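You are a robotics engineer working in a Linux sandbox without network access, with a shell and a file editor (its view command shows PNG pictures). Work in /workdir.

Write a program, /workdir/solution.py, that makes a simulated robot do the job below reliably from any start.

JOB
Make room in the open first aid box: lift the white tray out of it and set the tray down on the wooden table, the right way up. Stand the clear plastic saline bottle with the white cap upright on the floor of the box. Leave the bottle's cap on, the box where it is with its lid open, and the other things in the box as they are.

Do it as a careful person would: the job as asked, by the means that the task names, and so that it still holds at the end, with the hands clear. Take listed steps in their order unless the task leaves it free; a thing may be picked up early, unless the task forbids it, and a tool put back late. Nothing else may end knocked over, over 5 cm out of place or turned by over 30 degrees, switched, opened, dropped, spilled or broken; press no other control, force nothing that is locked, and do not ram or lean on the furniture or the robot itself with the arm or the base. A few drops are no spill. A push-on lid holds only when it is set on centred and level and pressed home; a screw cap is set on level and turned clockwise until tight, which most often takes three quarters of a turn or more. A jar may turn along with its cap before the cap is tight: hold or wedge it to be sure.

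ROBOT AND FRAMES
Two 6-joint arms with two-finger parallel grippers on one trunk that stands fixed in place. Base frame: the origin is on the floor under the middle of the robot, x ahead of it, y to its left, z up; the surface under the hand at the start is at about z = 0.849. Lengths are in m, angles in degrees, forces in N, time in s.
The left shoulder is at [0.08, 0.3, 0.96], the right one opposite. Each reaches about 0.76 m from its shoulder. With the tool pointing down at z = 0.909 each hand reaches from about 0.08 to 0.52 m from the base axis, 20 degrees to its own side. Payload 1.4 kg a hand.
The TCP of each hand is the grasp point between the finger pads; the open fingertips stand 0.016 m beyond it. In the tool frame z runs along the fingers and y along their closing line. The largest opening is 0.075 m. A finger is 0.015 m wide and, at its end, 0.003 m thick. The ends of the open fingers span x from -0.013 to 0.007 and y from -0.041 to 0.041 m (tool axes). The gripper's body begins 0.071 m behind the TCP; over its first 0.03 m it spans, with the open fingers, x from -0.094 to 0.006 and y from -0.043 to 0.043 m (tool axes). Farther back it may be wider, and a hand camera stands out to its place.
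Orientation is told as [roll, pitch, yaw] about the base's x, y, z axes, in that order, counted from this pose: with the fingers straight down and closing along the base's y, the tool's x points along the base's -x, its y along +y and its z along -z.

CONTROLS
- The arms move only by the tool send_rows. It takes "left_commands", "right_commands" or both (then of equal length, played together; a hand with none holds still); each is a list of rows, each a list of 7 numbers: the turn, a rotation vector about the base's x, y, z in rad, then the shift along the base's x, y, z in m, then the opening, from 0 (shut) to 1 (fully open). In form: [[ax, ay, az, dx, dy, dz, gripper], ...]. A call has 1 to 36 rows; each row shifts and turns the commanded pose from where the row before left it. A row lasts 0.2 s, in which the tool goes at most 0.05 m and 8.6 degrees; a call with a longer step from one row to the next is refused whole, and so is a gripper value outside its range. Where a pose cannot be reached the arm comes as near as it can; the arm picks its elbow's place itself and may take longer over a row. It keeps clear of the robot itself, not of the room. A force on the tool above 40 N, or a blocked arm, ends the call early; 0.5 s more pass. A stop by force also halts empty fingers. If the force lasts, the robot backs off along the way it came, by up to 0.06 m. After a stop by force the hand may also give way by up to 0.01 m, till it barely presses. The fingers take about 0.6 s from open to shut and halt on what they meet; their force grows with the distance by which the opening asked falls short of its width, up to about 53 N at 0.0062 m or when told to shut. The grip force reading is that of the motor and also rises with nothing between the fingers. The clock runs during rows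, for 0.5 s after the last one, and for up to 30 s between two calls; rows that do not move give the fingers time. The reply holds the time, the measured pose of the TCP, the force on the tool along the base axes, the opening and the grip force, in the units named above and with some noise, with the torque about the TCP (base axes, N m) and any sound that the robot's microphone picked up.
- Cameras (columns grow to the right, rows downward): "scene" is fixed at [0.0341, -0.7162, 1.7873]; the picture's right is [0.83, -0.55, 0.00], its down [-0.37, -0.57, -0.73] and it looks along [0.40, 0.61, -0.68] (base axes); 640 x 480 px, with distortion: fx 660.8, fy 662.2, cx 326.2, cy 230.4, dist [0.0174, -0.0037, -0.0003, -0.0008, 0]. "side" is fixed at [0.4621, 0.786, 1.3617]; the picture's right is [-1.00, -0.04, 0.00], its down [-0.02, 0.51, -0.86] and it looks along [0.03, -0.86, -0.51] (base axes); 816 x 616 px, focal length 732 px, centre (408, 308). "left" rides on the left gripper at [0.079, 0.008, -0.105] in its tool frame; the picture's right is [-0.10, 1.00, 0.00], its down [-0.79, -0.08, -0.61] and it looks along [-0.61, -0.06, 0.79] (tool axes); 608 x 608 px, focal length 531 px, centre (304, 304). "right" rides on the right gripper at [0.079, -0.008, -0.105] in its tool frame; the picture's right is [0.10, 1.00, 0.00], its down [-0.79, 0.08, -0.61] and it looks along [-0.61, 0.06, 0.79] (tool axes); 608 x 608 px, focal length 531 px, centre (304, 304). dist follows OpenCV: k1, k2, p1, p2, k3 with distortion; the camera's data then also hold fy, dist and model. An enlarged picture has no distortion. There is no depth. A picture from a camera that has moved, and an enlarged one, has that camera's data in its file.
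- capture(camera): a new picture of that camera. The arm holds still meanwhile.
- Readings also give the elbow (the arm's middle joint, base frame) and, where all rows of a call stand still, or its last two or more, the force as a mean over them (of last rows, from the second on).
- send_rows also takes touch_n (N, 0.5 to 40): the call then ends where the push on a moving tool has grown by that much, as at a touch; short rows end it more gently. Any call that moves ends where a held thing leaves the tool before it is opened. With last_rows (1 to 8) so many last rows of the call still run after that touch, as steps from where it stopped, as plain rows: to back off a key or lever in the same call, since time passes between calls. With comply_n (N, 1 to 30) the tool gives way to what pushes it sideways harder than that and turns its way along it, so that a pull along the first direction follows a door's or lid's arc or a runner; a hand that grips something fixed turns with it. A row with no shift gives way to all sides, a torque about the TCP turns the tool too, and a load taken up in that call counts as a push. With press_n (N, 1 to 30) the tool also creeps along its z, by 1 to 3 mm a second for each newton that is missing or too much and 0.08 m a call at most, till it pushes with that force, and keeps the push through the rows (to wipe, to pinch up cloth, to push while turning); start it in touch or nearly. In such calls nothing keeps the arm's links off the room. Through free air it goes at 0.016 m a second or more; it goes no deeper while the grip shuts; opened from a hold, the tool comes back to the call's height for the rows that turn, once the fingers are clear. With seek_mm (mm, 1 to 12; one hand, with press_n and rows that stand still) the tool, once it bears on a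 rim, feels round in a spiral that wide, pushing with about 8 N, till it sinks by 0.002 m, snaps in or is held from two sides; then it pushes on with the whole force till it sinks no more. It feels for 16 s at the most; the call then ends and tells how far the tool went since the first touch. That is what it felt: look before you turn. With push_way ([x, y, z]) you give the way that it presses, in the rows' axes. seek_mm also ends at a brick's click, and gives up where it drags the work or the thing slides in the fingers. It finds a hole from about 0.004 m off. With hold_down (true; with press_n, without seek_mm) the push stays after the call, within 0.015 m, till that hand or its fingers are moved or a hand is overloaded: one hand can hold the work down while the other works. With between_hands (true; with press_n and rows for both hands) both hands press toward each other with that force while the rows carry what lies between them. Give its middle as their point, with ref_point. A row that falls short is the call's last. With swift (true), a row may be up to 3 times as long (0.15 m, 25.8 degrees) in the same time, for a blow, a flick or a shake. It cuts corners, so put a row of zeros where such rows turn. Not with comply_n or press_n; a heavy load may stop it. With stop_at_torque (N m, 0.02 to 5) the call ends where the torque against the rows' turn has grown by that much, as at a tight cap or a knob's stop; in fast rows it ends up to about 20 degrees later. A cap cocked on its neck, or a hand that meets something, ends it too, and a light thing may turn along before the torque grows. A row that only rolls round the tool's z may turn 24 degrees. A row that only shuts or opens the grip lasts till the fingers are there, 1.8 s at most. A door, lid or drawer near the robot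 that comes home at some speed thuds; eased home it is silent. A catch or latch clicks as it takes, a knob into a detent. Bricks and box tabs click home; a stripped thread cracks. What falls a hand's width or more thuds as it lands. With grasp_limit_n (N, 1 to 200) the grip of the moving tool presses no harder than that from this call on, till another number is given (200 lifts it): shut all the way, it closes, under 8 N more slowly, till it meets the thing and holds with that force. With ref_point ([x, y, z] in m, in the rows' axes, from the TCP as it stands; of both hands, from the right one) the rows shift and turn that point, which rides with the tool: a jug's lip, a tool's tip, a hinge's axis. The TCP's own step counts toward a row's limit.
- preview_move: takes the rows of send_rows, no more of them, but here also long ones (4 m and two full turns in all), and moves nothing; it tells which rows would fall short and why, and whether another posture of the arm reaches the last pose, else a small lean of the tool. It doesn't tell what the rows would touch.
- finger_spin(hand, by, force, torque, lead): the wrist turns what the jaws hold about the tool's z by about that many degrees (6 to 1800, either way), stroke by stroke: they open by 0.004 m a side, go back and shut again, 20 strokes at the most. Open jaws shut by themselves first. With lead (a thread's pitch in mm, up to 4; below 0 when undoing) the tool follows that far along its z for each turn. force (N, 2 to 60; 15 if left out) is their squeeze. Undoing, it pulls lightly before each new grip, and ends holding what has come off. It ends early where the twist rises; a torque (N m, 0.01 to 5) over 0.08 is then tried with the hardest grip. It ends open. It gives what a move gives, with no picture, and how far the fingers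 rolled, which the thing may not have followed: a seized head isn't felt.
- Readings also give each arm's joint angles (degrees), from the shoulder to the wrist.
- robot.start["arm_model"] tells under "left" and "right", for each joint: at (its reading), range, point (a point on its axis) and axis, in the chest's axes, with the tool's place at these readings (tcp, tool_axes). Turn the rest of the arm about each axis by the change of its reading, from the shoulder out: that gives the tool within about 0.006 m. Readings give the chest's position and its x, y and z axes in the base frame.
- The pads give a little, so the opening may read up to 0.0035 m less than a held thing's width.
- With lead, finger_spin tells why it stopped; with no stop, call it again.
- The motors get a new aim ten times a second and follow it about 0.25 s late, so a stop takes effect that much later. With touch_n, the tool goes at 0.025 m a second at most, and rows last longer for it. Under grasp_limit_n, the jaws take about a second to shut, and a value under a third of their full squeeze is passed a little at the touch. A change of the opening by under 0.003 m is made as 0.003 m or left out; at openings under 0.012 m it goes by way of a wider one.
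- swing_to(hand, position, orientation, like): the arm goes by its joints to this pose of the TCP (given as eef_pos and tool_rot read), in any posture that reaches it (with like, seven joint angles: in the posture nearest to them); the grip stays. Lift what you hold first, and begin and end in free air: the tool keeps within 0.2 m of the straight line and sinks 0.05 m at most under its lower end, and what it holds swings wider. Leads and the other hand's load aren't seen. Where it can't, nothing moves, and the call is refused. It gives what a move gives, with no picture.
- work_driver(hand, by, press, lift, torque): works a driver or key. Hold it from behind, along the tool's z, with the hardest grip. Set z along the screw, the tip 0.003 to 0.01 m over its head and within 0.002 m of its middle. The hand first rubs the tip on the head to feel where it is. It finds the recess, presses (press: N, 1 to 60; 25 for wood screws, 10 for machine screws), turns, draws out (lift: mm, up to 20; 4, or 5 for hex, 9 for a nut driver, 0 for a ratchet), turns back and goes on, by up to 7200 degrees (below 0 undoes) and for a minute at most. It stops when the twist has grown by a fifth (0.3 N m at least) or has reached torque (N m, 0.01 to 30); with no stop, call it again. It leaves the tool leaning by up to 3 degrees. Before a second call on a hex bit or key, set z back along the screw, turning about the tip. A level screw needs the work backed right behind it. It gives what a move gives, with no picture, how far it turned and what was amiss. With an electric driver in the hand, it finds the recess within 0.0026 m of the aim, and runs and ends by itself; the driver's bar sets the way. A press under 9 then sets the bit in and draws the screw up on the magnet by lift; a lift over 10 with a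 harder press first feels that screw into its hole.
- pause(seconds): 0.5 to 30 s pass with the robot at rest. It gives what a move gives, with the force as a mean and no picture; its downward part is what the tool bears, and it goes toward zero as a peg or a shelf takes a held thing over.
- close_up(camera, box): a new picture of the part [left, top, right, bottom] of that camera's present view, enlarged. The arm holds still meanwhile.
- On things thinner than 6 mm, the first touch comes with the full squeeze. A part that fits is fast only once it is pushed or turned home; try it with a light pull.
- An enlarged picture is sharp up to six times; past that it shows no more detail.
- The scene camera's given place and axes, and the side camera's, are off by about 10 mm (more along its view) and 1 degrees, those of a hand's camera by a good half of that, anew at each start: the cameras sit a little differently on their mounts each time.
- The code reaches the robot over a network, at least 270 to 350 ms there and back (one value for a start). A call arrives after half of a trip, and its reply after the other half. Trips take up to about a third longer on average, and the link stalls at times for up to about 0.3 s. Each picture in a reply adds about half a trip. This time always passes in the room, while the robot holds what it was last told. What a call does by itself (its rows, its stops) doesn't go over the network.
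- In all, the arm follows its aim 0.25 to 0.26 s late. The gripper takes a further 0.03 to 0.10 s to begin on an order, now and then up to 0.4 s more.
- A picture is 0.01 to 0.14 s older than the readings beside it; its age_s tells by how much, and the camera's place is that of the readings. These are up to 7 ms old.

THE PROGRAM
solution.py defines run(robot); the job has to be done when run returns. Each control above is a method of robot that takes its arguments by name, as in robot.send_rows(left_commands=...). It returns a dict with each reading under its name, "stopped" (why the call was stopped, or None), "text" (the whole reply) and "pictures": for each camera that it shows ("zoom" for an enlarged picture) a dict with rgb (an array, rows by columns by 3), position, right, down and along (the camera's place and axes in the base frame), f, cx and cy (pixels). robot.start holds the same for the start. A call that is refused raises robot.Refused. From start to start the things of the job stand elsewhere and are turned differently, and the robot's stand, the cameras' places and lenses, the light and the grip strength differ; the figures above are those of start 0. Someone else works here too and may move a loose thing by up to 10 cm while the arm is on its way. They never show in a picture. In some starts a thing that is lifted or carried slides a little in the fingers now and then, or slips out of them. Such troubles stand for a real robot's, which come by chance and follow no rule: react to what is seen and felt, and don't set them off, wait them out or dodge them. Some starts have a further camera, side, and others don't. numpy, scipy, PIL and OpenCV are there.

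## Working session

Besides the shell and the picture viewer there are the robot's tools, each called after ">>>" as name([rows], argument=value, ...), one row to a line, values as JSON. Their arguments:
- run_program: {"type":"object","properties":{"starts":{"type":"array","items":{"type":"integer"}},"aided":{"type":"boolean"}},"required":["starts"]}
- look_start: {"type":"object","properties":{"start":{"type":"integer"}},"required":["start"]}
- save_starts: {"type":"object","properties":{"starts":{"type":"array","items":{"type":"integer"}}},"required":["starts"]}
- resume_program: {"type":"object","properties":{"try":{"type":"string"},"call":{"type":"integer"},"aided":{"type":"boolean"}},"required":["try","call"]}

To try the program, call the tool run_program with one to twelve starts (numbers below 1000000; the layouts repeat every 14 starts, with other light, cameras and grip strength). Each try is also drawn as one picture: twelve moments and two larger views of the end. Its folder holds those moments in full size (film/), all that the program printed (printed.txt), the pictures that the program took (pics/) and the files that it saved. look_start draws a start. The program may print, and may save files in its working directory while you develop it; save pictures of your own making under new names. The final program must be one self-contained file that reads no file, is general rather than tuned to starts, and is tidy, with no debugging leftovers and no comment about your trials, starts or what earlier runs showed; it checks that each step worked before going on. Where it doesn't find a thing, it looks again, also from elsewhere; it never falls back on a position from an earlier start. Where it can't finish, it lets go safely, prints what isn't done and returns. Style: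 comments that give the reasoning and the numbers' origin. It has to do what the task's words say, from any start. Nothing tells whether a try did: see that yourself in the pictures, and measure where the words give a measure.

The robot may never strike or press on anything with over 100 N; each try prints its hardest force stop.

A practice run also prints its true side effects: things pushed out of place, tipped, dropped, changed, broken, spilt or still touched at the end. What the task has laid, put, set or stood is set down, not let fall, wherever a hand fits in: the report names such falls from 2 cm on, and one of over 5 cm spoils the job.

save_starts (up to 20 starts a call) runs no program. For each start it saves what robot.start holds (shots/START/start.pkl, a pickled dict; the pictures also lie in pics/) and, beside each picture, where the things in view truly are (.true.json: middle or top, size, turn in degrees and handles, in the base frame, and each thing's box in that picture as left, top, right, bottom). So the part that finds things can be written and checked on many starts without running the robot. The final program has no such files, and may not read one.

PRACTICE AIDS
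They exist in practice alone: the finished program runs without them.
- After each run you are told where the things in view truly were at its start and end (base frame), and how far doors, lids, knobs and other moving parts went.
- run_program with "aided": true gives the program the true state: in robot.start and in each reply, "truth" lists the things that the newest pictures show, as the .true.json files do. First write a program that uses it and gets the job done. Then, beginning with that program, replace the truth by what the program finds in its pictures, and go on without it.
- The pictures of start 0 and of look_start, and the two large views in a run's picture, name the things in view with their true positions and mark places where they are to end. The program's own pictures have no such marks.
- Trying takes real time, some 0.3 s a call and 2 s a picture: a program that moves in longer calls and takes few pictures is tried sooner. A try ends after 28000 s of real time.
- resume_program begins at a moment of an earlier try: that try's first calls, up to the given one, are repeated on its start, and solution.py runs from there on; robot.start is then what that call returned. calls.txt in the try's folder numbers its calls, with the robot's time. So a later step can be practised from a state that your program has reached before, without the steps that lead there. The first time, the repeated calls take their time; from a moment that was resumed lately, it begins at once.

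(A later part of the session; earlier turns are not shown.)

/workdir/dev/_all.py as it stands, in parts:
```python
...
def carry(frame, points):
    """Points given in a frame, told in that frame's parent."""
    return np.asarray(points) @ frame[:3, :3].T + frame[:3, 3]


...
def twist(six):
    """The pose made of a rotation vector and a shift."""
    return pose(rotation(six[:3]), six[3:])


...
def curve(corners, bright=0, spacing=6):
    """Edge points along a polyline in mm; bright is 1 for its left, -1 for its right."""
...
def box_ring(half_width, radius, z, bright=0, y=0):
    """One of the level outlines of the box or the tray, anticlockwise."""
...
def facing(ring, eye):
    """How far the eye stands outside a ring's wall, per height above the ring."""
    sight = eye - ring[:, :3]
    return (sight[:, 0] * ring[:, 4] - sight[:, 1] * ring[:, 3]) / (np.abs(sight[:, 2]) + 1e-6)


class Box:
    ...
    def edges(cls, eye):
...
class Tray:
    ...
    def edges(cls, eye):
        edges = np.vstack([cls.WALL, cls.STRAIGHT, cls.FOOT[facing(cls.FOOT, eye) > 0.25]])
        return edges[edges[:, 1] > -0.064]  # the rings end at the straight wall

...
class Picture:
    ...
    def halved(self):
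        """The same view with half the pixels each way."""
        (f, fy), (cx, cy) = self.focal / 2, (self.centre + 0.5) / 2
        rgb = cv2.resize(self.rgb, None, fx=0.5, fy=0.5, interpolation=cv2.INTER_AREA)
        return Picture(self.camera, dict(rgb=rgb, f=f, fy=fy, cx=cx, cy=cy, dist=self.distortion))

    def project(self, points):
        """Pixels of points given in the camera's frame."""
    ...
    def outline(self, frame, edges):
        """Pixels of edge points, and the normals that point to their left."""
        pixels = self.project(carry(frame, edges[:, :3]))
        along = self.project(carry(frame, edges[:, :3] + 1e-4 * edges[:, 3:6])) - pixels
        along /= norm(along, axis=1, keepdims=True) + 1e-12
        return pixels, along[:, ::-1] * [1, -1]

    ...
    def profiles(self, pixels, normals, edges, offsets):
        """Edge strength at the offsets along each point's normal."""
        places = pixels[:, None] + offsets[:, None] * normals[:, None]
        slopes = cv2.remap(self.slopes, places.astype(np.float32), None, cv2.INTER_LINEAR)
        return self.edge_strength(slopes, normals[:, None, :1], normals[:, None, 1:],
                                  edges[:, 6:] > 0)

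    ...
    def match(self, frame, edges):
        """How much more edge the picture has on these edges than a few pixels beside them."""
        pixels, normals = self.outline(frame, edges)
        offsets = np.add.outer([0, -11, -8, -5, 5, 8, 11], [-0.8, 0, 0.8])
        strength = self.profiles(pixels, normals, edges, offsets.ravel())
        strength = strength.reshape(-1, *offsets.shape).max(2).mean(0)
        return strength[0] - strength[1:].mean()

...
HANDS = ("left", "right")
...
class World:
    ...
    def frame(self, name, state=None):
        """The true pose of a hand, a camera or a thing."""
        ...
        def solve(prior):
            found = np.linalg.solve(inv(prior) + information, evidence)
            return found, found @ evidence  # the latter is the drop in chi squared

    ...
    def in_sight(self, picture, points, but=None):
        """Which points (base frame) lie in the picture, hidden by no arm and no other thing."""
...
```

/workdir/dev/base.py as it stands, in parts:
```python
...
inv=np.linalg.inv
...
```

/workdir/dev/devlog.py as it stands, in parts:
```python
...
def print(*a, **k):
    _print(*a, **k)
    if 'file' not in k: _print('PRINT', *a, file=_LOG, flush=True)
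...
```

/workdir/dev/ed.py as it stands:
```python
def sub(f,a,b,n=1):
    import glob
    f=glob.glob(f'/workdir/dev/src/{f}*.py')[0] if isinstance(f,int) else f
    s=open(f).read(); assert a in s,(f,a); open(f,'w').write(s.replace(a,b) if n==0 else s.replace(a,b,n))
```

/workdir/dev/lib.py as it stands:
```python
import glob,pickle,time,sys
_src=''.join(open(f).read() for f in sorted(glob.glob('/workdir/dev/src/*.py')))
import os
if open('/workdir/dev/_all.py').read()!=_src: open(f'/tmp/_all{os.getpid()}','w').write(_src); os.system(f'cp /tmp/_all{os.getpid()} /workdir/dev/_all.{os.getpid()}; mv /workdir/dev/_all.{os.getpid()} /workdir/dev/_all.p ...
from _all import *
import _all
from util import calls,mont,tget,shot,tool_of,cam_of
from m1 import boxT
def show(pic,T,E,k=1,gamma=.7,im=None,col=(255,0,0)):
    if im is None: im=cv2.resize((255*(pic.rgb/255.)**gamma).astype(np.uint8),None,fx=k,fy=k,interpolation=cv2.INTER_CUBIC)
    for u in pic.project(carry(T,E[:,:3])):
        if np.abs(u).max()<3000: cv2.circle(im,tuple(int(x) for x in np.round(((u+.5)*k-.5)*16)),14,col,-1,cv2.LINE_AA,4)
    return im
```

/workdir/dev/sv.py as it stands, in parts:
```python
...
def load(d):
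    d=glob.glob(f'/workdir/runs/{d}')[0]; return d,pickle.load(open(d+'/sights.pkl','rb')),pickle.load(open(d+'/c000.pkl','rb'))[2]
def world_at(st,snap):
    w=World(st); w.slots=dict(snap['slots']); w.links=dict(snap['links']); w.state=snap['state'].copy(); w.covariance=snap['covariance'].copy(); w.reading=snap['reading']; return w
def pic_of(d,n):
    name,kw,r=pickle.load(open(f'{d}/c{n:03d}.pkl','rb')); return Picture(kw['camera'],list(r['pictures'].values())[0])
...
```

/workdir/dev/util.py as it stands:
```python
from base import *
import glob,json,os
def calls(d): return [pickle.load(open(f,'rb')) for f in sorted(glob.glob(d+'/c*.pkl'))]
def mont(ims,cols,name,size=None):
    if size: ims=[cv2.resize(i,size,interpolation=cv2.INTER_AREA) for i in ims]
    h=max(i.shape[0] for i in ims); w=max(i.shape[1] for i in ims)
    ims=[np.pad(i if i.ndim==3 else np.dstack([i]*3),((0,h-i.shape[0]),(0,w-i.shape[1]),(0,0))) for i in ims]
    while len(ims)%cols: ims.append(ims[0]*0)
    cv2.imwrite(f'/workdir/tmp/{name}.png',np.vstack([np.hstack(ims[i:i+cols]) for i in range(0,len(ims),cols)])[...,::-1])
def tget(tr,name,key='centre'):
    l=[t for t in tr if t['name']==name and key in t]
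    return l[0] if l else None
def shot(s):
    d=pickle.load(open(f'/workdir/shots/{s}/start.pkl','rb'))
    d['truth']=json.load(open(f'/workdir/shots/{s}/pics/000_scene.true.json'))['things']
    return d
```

View /workdir/tmp/b.png

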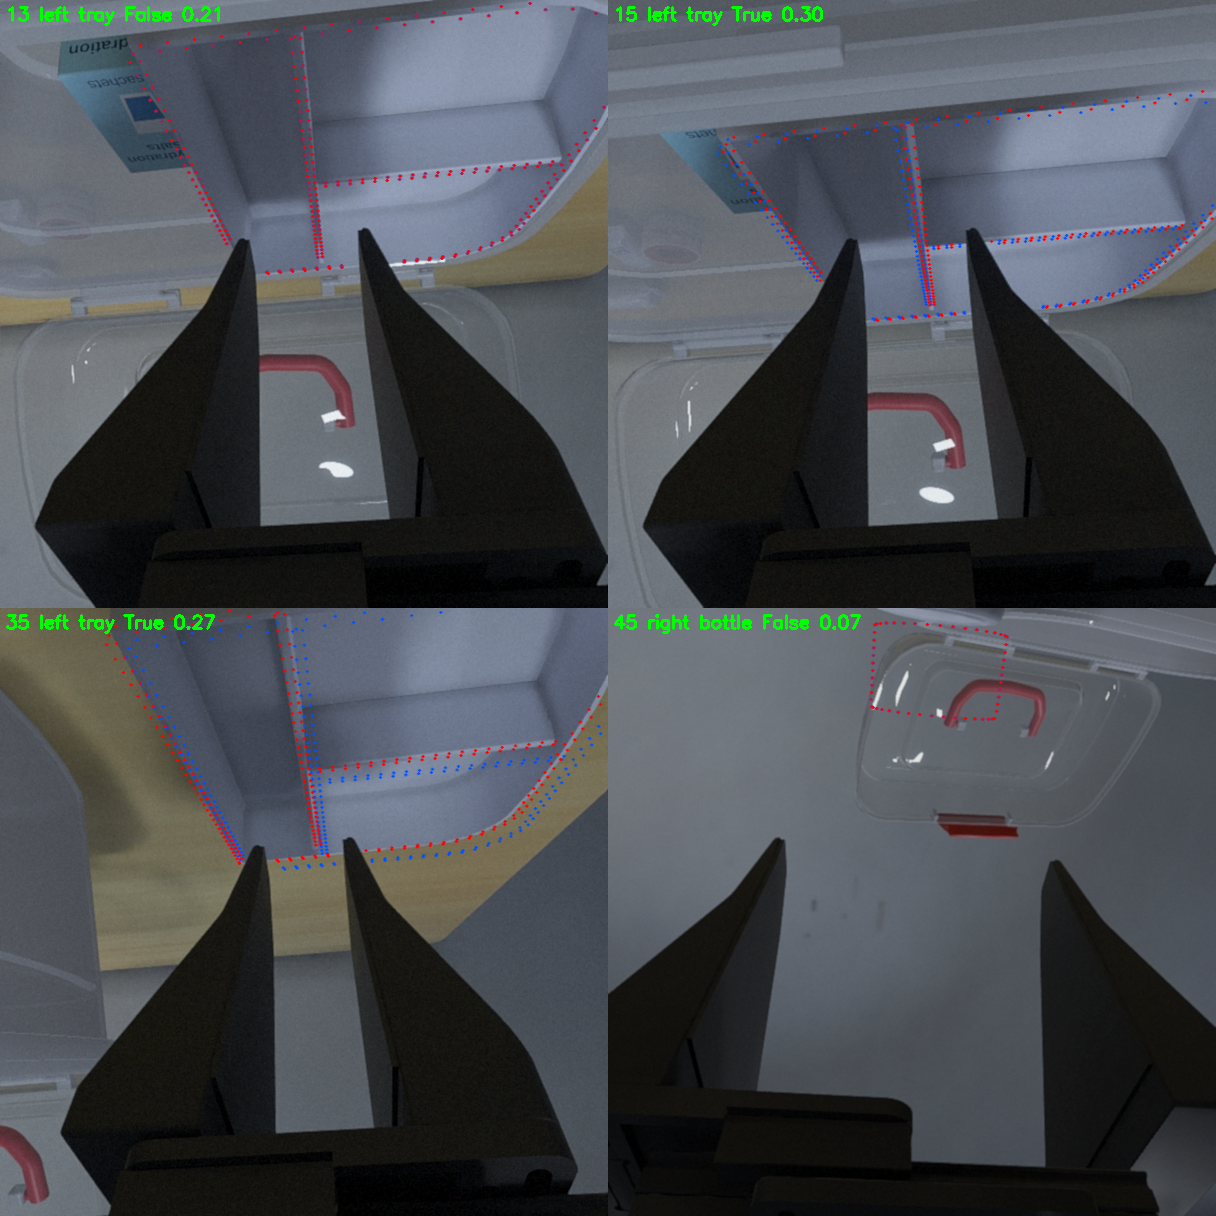

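View /workdir/tmp/a.png

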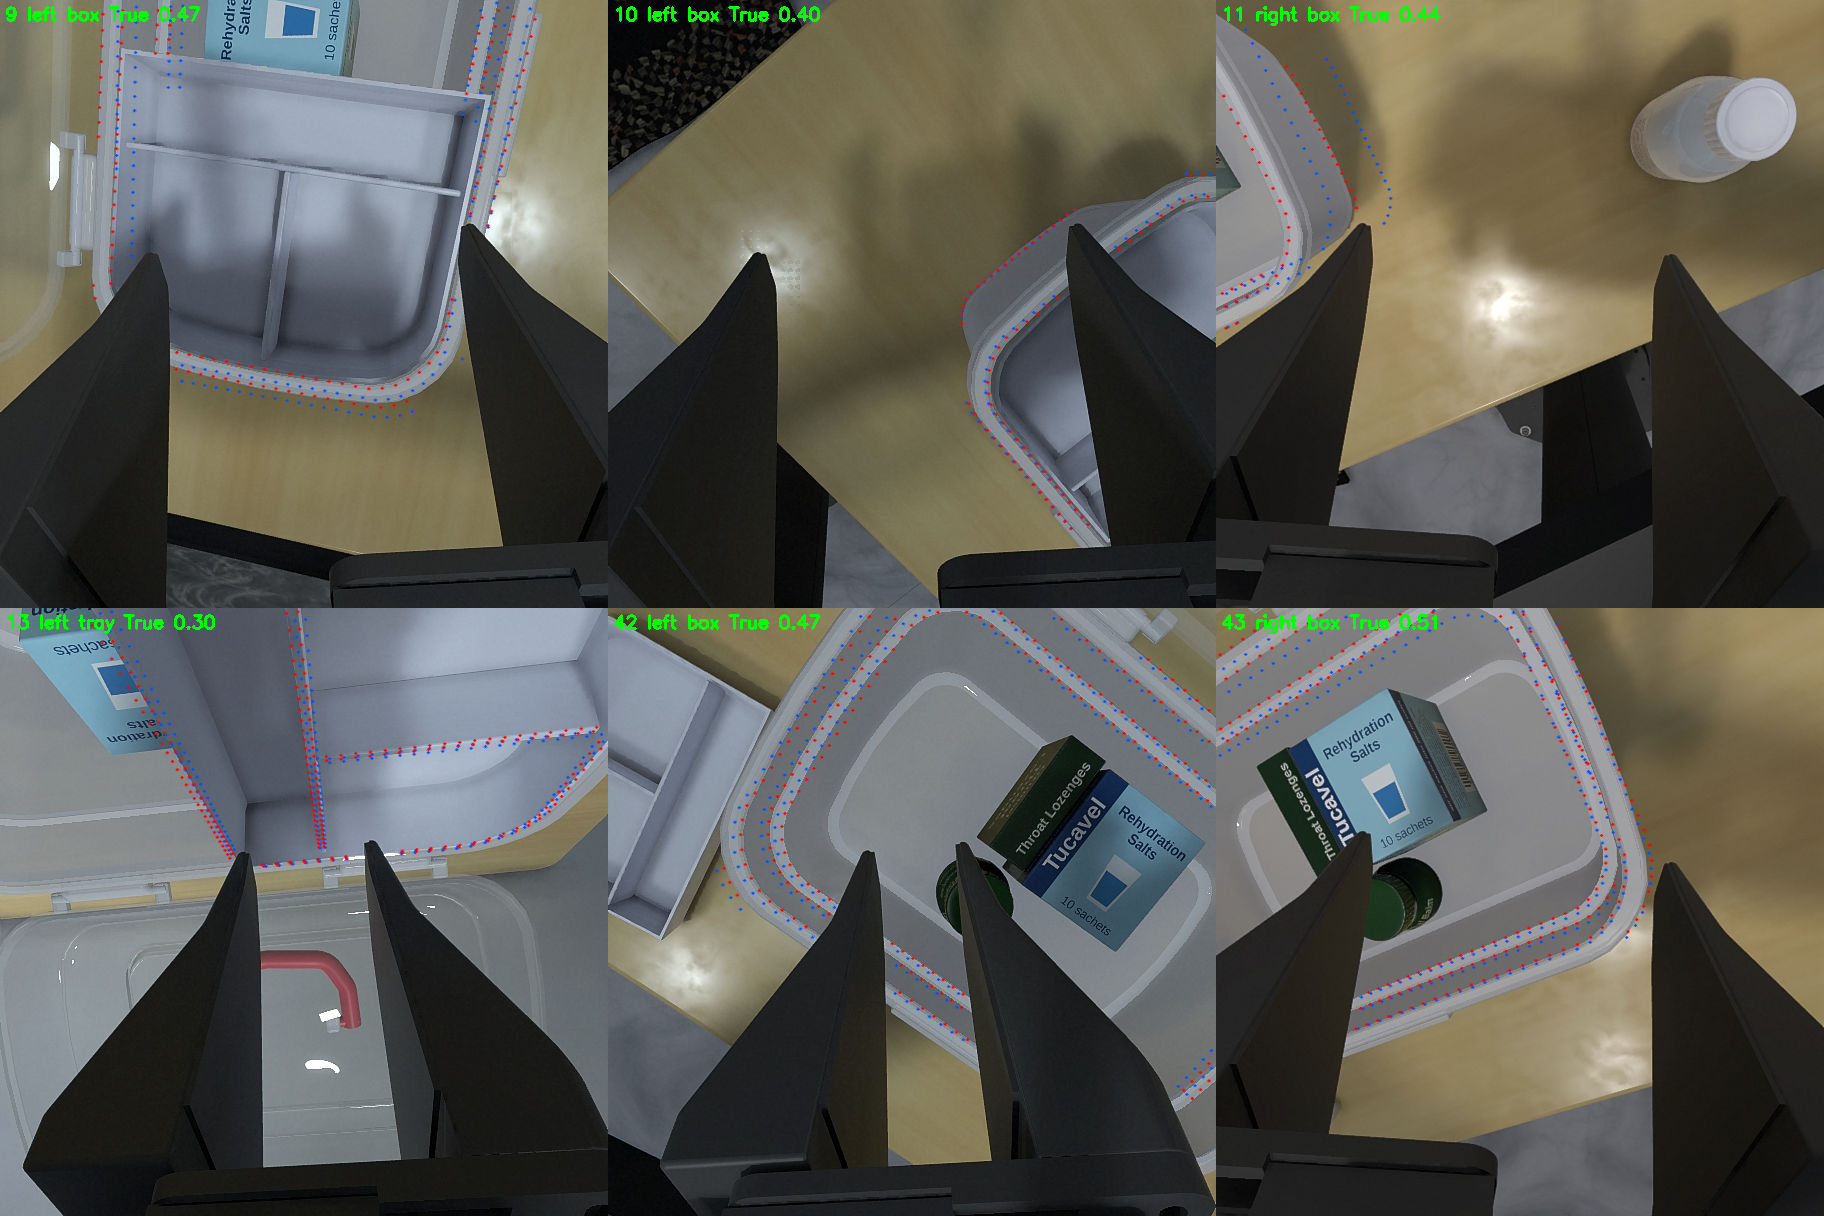

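```bash
cd /workdir/dev; export OMP_NUM_THREADS=1 OPENBLAS_NUM_THREADS=1; cat > rf.py <<'E'
from sv import *
np.set_printoptions(precision=2,suppress=True,linewidth=220)
P0=dict(w=73.3,r=26.4,t=1.1,y=0.8,sy=-62.2,sz=30.7,st=1.1,dy=-25.6,dz=27.1,dt=1.1,lx=0,lz=27.1,fw=71.5,fr=25,fy=0,fz=.5,fs=-61)
K=list(P0)
def model(v):
    p=dict(zip(K,v)); 
    def cv(c,b,n):
        c=np.array(c,float); L=norm(np.diff(c,axis=0),axis=1).sum(); return curve(c,b,L/(n-.5))
    old=_all.curve; _all.curve=lambda c,b=0,spacing=6: cv(c,b,124)
    W=np.vstack([box_ring(p['w']+p['t']*s,p['r']+p['t']*s,30.7,s,p['y']-65) for s in(1,-1)]); F=box_ring(p['fw'],p['fr'],p['fz'],y=p['fy']-65); _all.curve=old
    S=np.vstack([cv(l,s,n) for s in(1,-1) for l,n in(([(-72,p['sy']-p['st']*s,p['sz']),(72,p['sy']-p['st']*s,p['sz'])],32),([(-70,p['dy']-p['dt']*s,p['dz']),(70,p['dy']-p['dt']*s,p['dz'])],32),([(p['lx']+p['dt']*s,-23,p['lz']),(p['lx']+p['dt']*s,59,p['lz'])],19))])
    F=np.vstack([F,cv([(-70,p['fs'],p['fz']),(70,p['fs'],p['fz'])],0,24)]); return np.vstack([W,S,F]),len(W),len(W)+len(S)
V=[]; v=np.array(list(P0.values()),float); v0=v.copy(); E0,nw,nf=model(v)
for r in ['006_start0']+[f'008_start{k}' for k in (1,2,3,5,6,7)]:
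    d,S,st=load(r)
    for i,(n,cam,name,ok,b,a,q) in enumerate(S):
        if name!='tray' or n is None or not q or q<.2 or (r[-1]=='2' and i>10): continue
        pic=pic_of(d,n); w=world_at(st,a); F=inv(w.frame(cam+' camera'))@w.frame(name)
        m=w.in_sight(pic,carry(w.frame(name),E0[:,:3]),name)&(E0[:,1]>-.064); m[nf:]&=facing(E0[nf:],inv(F)[:3,3])>.25
        if m.sum()>120: V.append([pic,F,m,f'{r[-1]}:{i}',cam])
print(len(V))
def Q(E): return np.array([p.match(F,E[m]) for p,F,m,_,_ in V])
hand=np.array([x[4] in HANDS for x in V]); q0=Q(E0)
for reach in (4,4,3,3,3,2,2,2,2,1.5,1.5,1.5,1.5,1,1,1):
    E=model(v)[0]; dE=np.array([model(v+.01*e)[0][:,:3] for e in np.eye(len(v))]); A=np.eye(len(v)); b=-(v-v0); back=[]
    for x in V:
        pic,F,m=x[:3]; px,nr=pic.outline(F,E[m]); rc=reach*(1.5 if x[4] in HANDS else 1); off=np.linspace(-1,1,41)*(2.5*rc+1.5)
        W=pic.profiles(px,nr,E[m],off)**2*np.exp(-.5*(off/rc)**2); tot=W.sum(1); wa=W@off/(tot+1e-9); wt=tot/(tot+.6)
        J=np.stack([((pic.project(carry(F@twist(d),E[m,:3]))-px)*nr).sum(1) for d in np.eye(6)*1e-5],1)/1e-5
        G=((pic.project(carry(F,dE[:,m]))-px)*nr).sum(2).T/.01
        H=inv((J.T*wt)@J+np.eye(6)); C=(J.T*wt)@G; g=(J.T*wt)@wa
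        A+=(G.T*wt)@G-C.T@H@C; b=b+(G.T*wt)@wa-C.T@H@g; back.append((H,C,g))
    dv=np.linalg.solve(A,b); v=v+dv
    for x,(H,C,g) in zip(V,back): x[1]=x[1]@twist(H@(g-C@dv))
print({k:round(float(x),2) for k,x in zip(K,v)}); E=model(v)[0]; q=Q(E)
print(q0[hand]);print(q[hand]); print(np.array([p.halved().match(F,E[m]) for p,F,m,_,c in V if c in HANDS])); print(q0[~hand].mean(),q[~hand].mean())
mont([show(V[i][0],V[i][1],E[V[i][2]],gamma=.9) for i in np.argsort(q)[:4]],2,'a')
E
python3 rf.py
```

```text
Traceback (most recent call last):
  File "/workdir/dev/rf.py", line 13, in <module>
    V=[]; v=np.array(list(P0.values()),float); v0=v.copy(); E0,nw,nf=model(v)
                                                                     ~~~~~^^^
  File "/workdir/dev/rf.py", line 9, in model
    old=_all.curve; _all.curve=lambda c,b=0,spacing=6: cv(c,b,124)
        ^^^^
NameError: name '_all' is not defined. Did you mean: 'all'?
```

View /workdir/tmp/a.png

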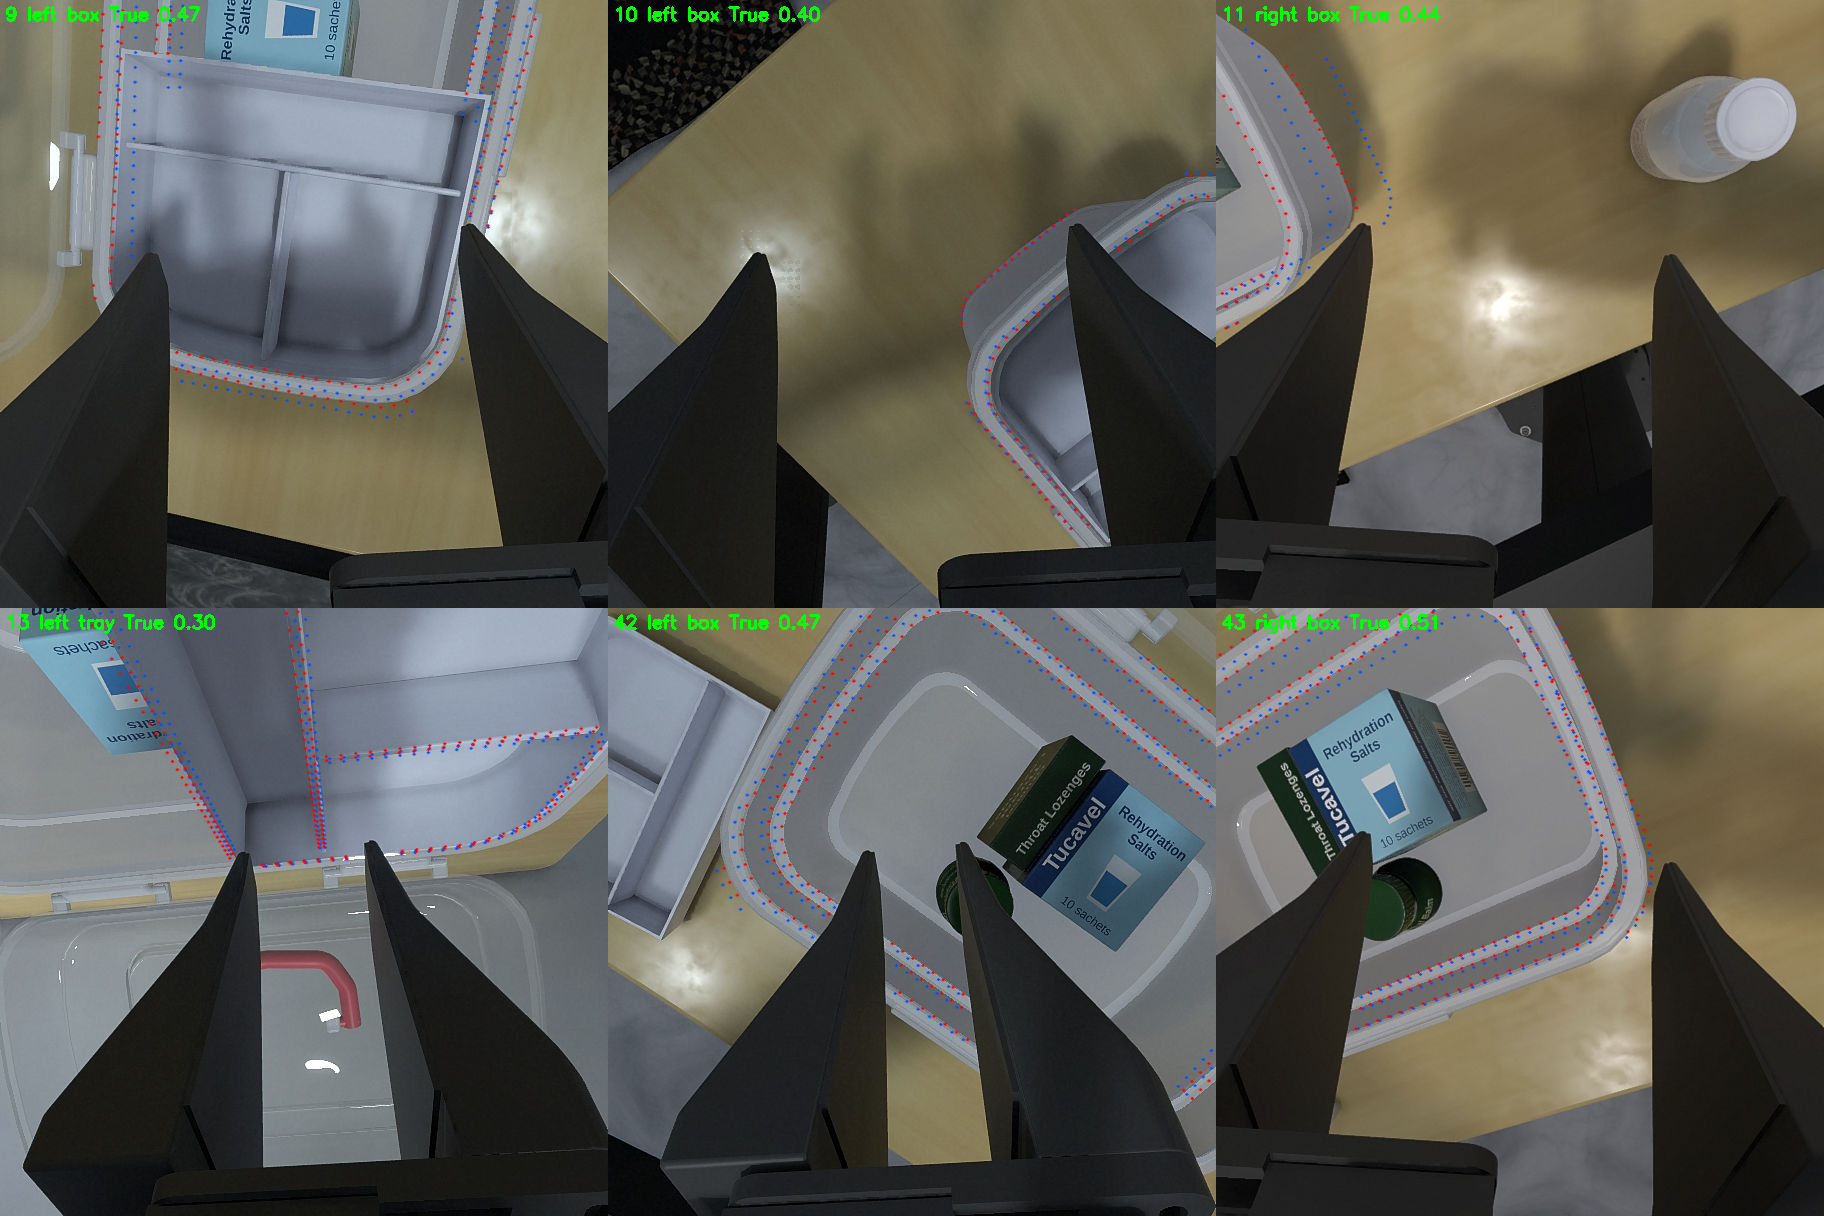

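```bash
cd /workdir/dev; export OMP_NUM_THREADS=1 OPENBLAS_NUM_THREADS=1; sed -i '1a import _all' rf.py; python3 rf.py
```

```text
106
{'w': 72.35, 'r': 29.53, 't': 1.08, 'y': 0.55, 'sy': -62.33, 'sz': 31.43, 'st': 0.88, 'dy': -26.51, 'dz': 28.85, 'dt': 1.06, 'lx': -0.03, 'lz': 26.38, 'fw': 70.71, 'fr': 29.22, 'fy': 0.84, 'fz': 0.98, 'fs': -60.56}
[0.26 0.18 0.08 0.43 0.38 0.43 0.46 0.33 0.08 0.24 0.34 0.35 0.31 0.22 0.31 0.25 0.27 0.31 0.13 0.46 0.12 0.22 0.34 0.17 0.27 0.19 0.39 0.42 0.48 0.44 0.43 0.34 0.45 0.27 0.18 0.28 0.35 0.43 0.42 0.35 0.45]
[0.31 0.38 0.4  0.46 0.46 0.45 0.45 0.43 0.28 0.35 0.4  0.48 0.44 0.43 0.39 0.31 0.29 0.38 0.4  0.5  0.27 0.4  0.45 0.26 0.32 0.39 0.49 0.5  0.51 0.48 0.47 0.49 0.51 0.34 0.33 0.39 0.47 0.58 0.56 0.57 0.46]
[0.38 0.39 0.32 0.33 0.32 0.31 0.31 0.42 0.37 0.41 0.41 0.47 0.45 0.42 0.4  0.36 0.37 0.39 0.33 0.35 0.38 0.42 0.45 0.37 0.4  0.42 0.48 0.51 0.51 0.48 0.46 0.48 0.49 0.31 0.39 0.41 0.44 0.5  0.49 0.49 0.46]
0.46504221111084415 0.522671492513632
```

```bash
cd /workdir/dev; export OMP_NUM_THREADS=1 OPENBLAS_NUM_THREADS=1; python3 - <<'E'
from ed import sub
sub('rf.py',"P0=dict(w=73.3,r=26.4,t=1.1,y=0.8,sy=-62.2,sz=30.7,st=1.1,dy=-25.6,dz=27.1,dt=1.1,lx=0,lz=27.1,fw=71.5,fr=25,fy=0,fz=.5,fs=-61)","P0={'w': 72.35, 'r': 29.53, 't': 1.08, 'y': 0.55, 'sy': -62.33, 'sz': 31.43, 'st': 0.88, 'dy': -26.51, 'dz': 28.85, 'dt': 1.06, 'lx': -0.03, 'lz': 26.38, 'fw': 70.71, 'fr': 29.22, 'fy': 0.84, 'fz': 0.98, 'fs': -60.56,'bow':6.5,'sb':0}")
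sub('rf.py',"    old=_all.curve;","    _all.BOX_BOW=p['bow']/100\n    old=_all.curve;")
sub('rf.py',"    S=np.vstack(","    _all.BOX_BOW=.065\n    for R in (W,F): R[:,0]*=1-p['sb']/100*((R[:,1]+.065)/.126)**2\n    S=np.vstack(")
E
python3 rf.py
```

```text
106
{'w': 72.21, 'r': 33.98, 't': 1.08, 'y': -1.57, 'sy': -60.72, 'sz': 31.45, 'st': 0.88, 'dy': -25.01, 'dz': 28.91, 'dt': 1.05, 'lx': 0.02, 'lz': 26.41, 'fw': 70.44, 'fr': 32.18, 'fy': -1.77, 'fz': 1.03, 'fs': -58.92, 'bow': -0.29, 'sb': 0.1}
[0.18 0.13 0.18 0.3  0.12 0.3  0.26 0.35 0.03 0.14 0.17 0.35 0.22 0.18 0.29 0.23 0.2  0.23 0.1  0.33 0.09 0.16 0.32 0.27 0.15 0.09 0.3  0.13 0.19 0.15 0.12 0.11 0.35 0.16 0.06 0.17 0.31 0.23 0.23 0.14 0.32]
[0.32 0.37 0.38 0.45 0.46 0.44 0.42 0.43 0.27 0.35 0.34 0.47 0.44 0.44 0.4  0.31 0.29 0.38 0.39 0.48 0.27 0.38 0.44 0.25 0.32 0.36 0.46 0.49 0.49 0.48 0.48 0.48 0.51 0.35 0.29 0.38 0.45 0.57 0.56 0.55 0.48]
[0.38 0.38 0.28 0.33 0.31 0.3  0.29 0.44 0.37 0.4  0.39 0.46 0.45 0.43 0.42 0.36 0.36 0.39 0.31 0.34 0.38 0.41 0.45 0.36 0.39 0.39 0.47 0.5  0.49 0.46 0.46 0.47 0.5  0.31 0.38 0.44 0.44 0.5  0.48 0.5  0.47]
0.3645066225567816 0.5184246331937103
```

View /workdir/tmp/a.png

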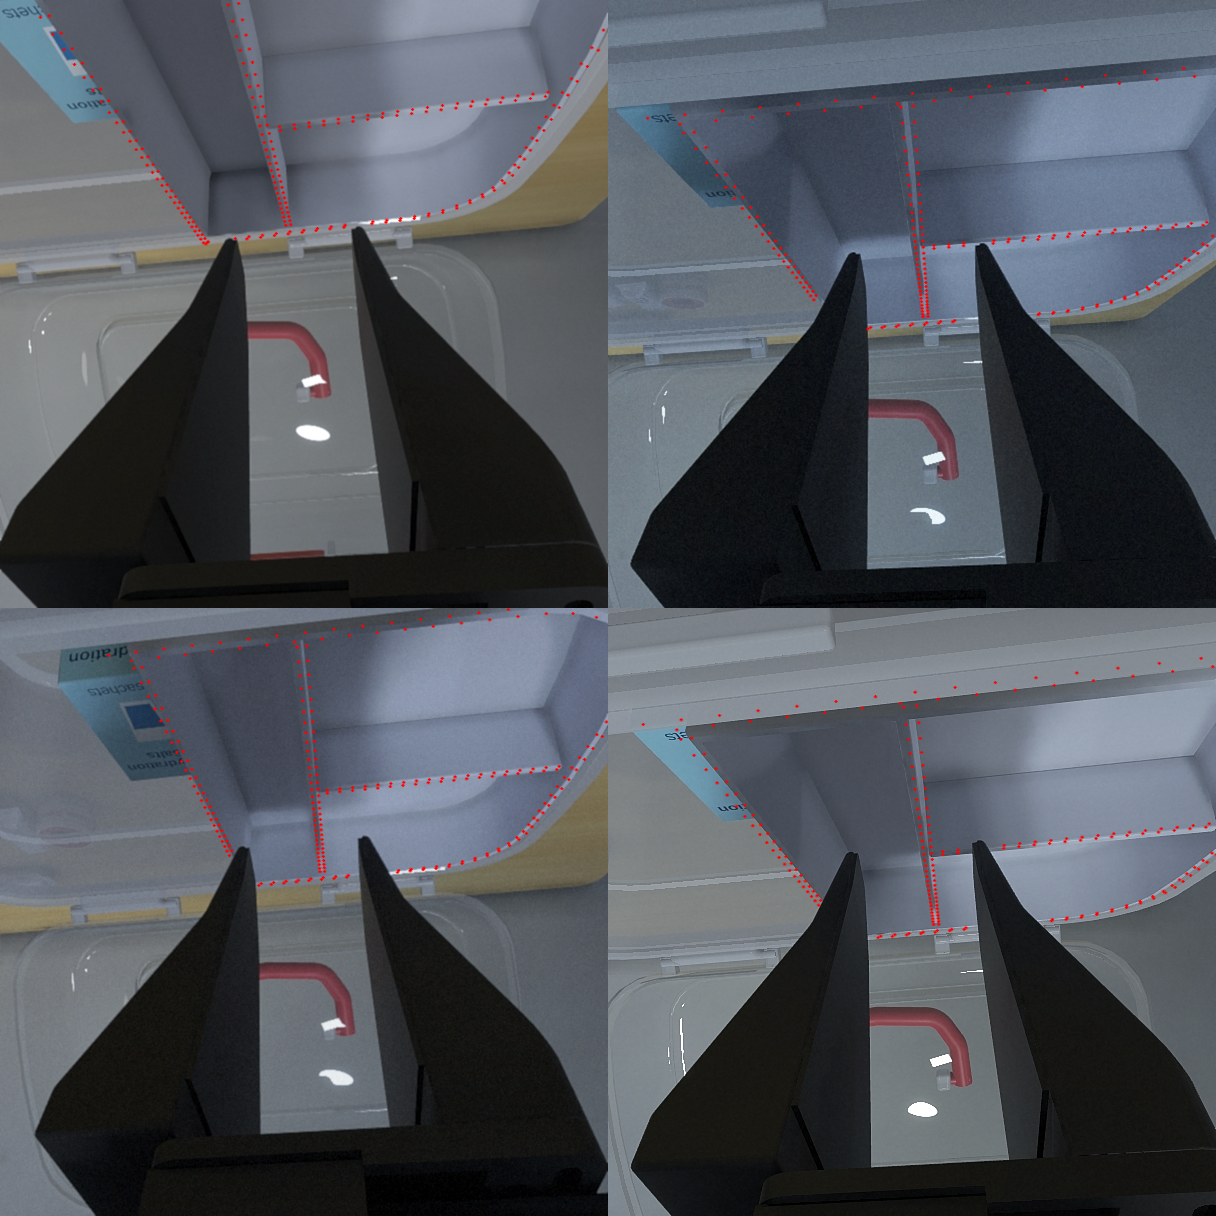

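```bash
cd /workdir/dev; export OMP_NUM_THREADS=1 OPENBLAS_NUM_THREADS=1; python3 - <<'E'
s=open('rf.py').read()
a=s.index('P0='); b=s.index('V=[];')
s=s[:a]+'''G0=dict(ri=(75.5,27,121,-1),ro=(83,32.5,122.7,0),fl=(84.5,34,114,0),l1=(67.7,22,92,-1),l2=(73.7,28,92,1),ft=(65.4,22,2,0))
P0={g+k:x for g,t in G0.items() for k,x in zip('wrze',(*t[:3],53))}; P0['bow']=6.5; P0['sb']=0
K=list(P0)
def model(v):
    p=dict(zip(K,v))
    def cv(c,b,n):
        c=np.array(c,float); L=norm(np.diff(c,axis=0),axis=1).sum(); return curve(c,b,L/(n-.5))
    old=_all.curve; _all.curve=lambda c,b=0,spacing=6: cv(c,b,130); _all.BOX_BOW=p['bow']/100; R=[]
    for g in G0:
        _all.BOX_EXTRA=p[g+'e']; R.append(box_ring(p[g+'w'],p[g+'r'],p[g+'z'],G0[g][3]))
    _all.curve=old; _all.BOX_BOW=.065; _all.BOX_EXTRA=53; R=np.vstack(R); R[:,0]*=1-p['sb']/100*(R[:,1]/.126)**2
    return R,0,0
'''+s[b:]
s=s.replace("name!='tray'","name!='box'").replace("q<.2","q<.38").replace("&(E0[:,1]>-.064); m[nf:]&=facing(E0[nf:],inv(F)[:3,3])>.25","&(cdist(E0[:,:3],Box.edges(inv(F)[:3,3])[:,:3]).min(1)<.0035)").replace("[:4]],2","[:6]],3")
s=s.replace("A=np.eye(len(v)); b=-(v-v0)","pw=np.array([1e4 if k in('row','roz') else 1 for k in K]); A=np.diag(pw); b=-pw*(v-v0)")
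open('rfb.py','w').write(s)
E
python3 rfb.py; python3 - <<'E'
import sys; sys.path.insert(0,'/workdir/dev')
from util import *
for t in shot(0)['truth']:
    if any(k in t['name'] for k in('box','tray','saline')): print(t)
E
```

```text
51
{'riw': 76.05, 'rir': 34.15, 'riz': 120.81, 'rie': 53.23, 'row': 83.0, 'ror': 38.1, 'roz': 122.7, 'roe': 53.64, 'flw': 83.22, 'flr': 38.09, 'flz': 119.76, 'fle': 53.44, 'l1w': 67.94, 'l1r': 29.16, 'l1z': 91.63, 'l1e': 53.2, 'l2w': 73.32, 'l2r': 32.31, 'l2z': 92.31, 'l2e': 53.45, 'ftw': 64.97, 'ftr': 27.46, 'ftz': 1.08, 'fte': 54.05, 'bow': 3.19, 'sb': -0.6}
[0.54 0.44 0.48 0.41 0.35 0.45 0.43 0.49 0.46 0.59 0.58 0.53 0.47 0.43 0.5  0.35 0.47 0.52]
[0.57 0.56 0.62 0.43 0.43 0.44 0.58 0.49 0.56 0.6  0.58 0.59 0.57 0.56 0.58 0.53 0.57 0.6 ]
[0.58 0.65 0.71 0.53 0.5  0.5  0.56 0.48 0.68 0.55 0.54 0.62 0.55 0.61 0.64 0.51 0.7  0.64]
0.49810878266034875 0.529545068162365
{'name': 'white tray', 'centre': [0.567, 0.308, 0.957], 'size': [0.127, 0.148, 0.031], 'yaw': -87.0, 'tilt': 0, 'foot_top_z': [0.941, 0.972], 'box': [228, 111, 314, 170]}
{'name': 'clear saline bottle', 'centre': [0.564, -0.026, 0.918], 'size': [0.049, 0.049, 0.138], 'yaw': -137.0, 'tilt': 0, 'foot_top_z': [0.849, 0.987], 'box': [343, 225, 370, 265]}
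{'name': 'first aid box', 'top': [0.57, 0.243, 0.852], 'size': [0.222, 0.116], 'yaw': -87.0}
{'name': 'first aid box', 'centre': [0.573, 0.243, 0.912], 'size': [0.275, 0.182, 0.126], 'yaw': -87.0, 'tilt': 0, 'foot_top_z': [0.849, 0.975], 'box': [223, 108, 350, 230]}
{'name': 'clear saline bottle cap', 'centre': [0.564, -0.026, 0.982], 'size': [0.028, 0.028, 0.017], 'yaw': -137.0, 'tilt': 0, 'foot_top_z': [0.974, 0.991], 'box': [350, 210, 366, 228]}
```

```bash
cd /workdir/dev; export OMP_NUM_THREADS=1 OPENBLAS_NUM_THREADS=1; cp -r src src_v1; python3 - <<'E'
from ed import sub
sub('rf.py',"_all.BOX_BOW=p['bow']/100","_all.BOX_BOW=.032; _all.BOX_EXTRA=53.4")
sub('rf.py',"    _all.BOX_BOW=.065\n","    _all.BOX_BOW=.065; _all.BOX_EXTRA=53\n")
sub('rf.py',"'r': 29.53, 't': 1.08, 'y': 0.55","'r': 32, 't': 1.08, 'y': -1")
sub('rf.py',"'fr': 29.22, 'fy': 0.84","'fr': 31, 'fy': -1")
sub('rf.py',"p['sb']/100","0")
sub('rf.py',"'sy': -62.33, 'sz': 31.43","'sy': -61.8, 'sz': 30.7")
sub('rf.py',"'dy': -26.51, 'dz': 28.85","'dy': -25.8, 'dz': 28")
sub('rf.py',"p['sz']","30.7",0)
E
python3 rf.py
```

```text
106
{'w': 72.32, 'r': 32.16, 't': 1.06, 'y': -0.56, 'sy': -62.37, 'sz': 30.7, 'st': 0.89, 'dy': -26.18, 'dz': 28.35, 'dt': 1.06, 'lx': -0.01, 'lz': 26.38, 'fw': 70.53, 'fr': 31.55, 'fy': -0.22, 'fz': 0.73, 'fs': -60.83, 'bow': 6.5, 'sb': 0.0}
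[0.23 0.18 0.19 0.4  0.35 0.33 0.36 0.29 0.05 0.2  0.3  0.41 0.27 0.22 0.32 0.3  0.26 0.32 0.17 0.41 0.09 0.25 0.33 0.21 0.23 0.2  0.35 0.39 0.39 0.36 0.36 0.38 0.34 0.25 0.18 0.28 0.36 0.46 0.43 0.34 0.37]
[0.31 0.36 0.38 0.49 0.49 0.47 0.47 0.46 0.27 0.35 0.33 0.46 0.44 0.46 0.41 0.3  0.27 0.36 0.4  0.51 0.29 0.39 0.45 0.25 0.31 0.37 0.48 0.49 0.51 0.5  0.49 0.51 0.51 0.32 0.33 0.4  0.46 0.59 0.57 0.57 0.47]
[0.37 0.39 0.29 0.36 0.33 0.31 0.31 0.43 0.36 0.4  0.39 0.47 0.45 0.44 0.41 0.36 0.37 0.38 0.32 0.36 0.38 0.44 0.45 0.35 0.39 0.41 0.48 0.49 0.5  0.48 0.48 0.5  0.5  0.31 0.38 0.4  0.46 0.51 0.5  0.51 0.47]
0.4348544303806183 0.5346931784927175
```

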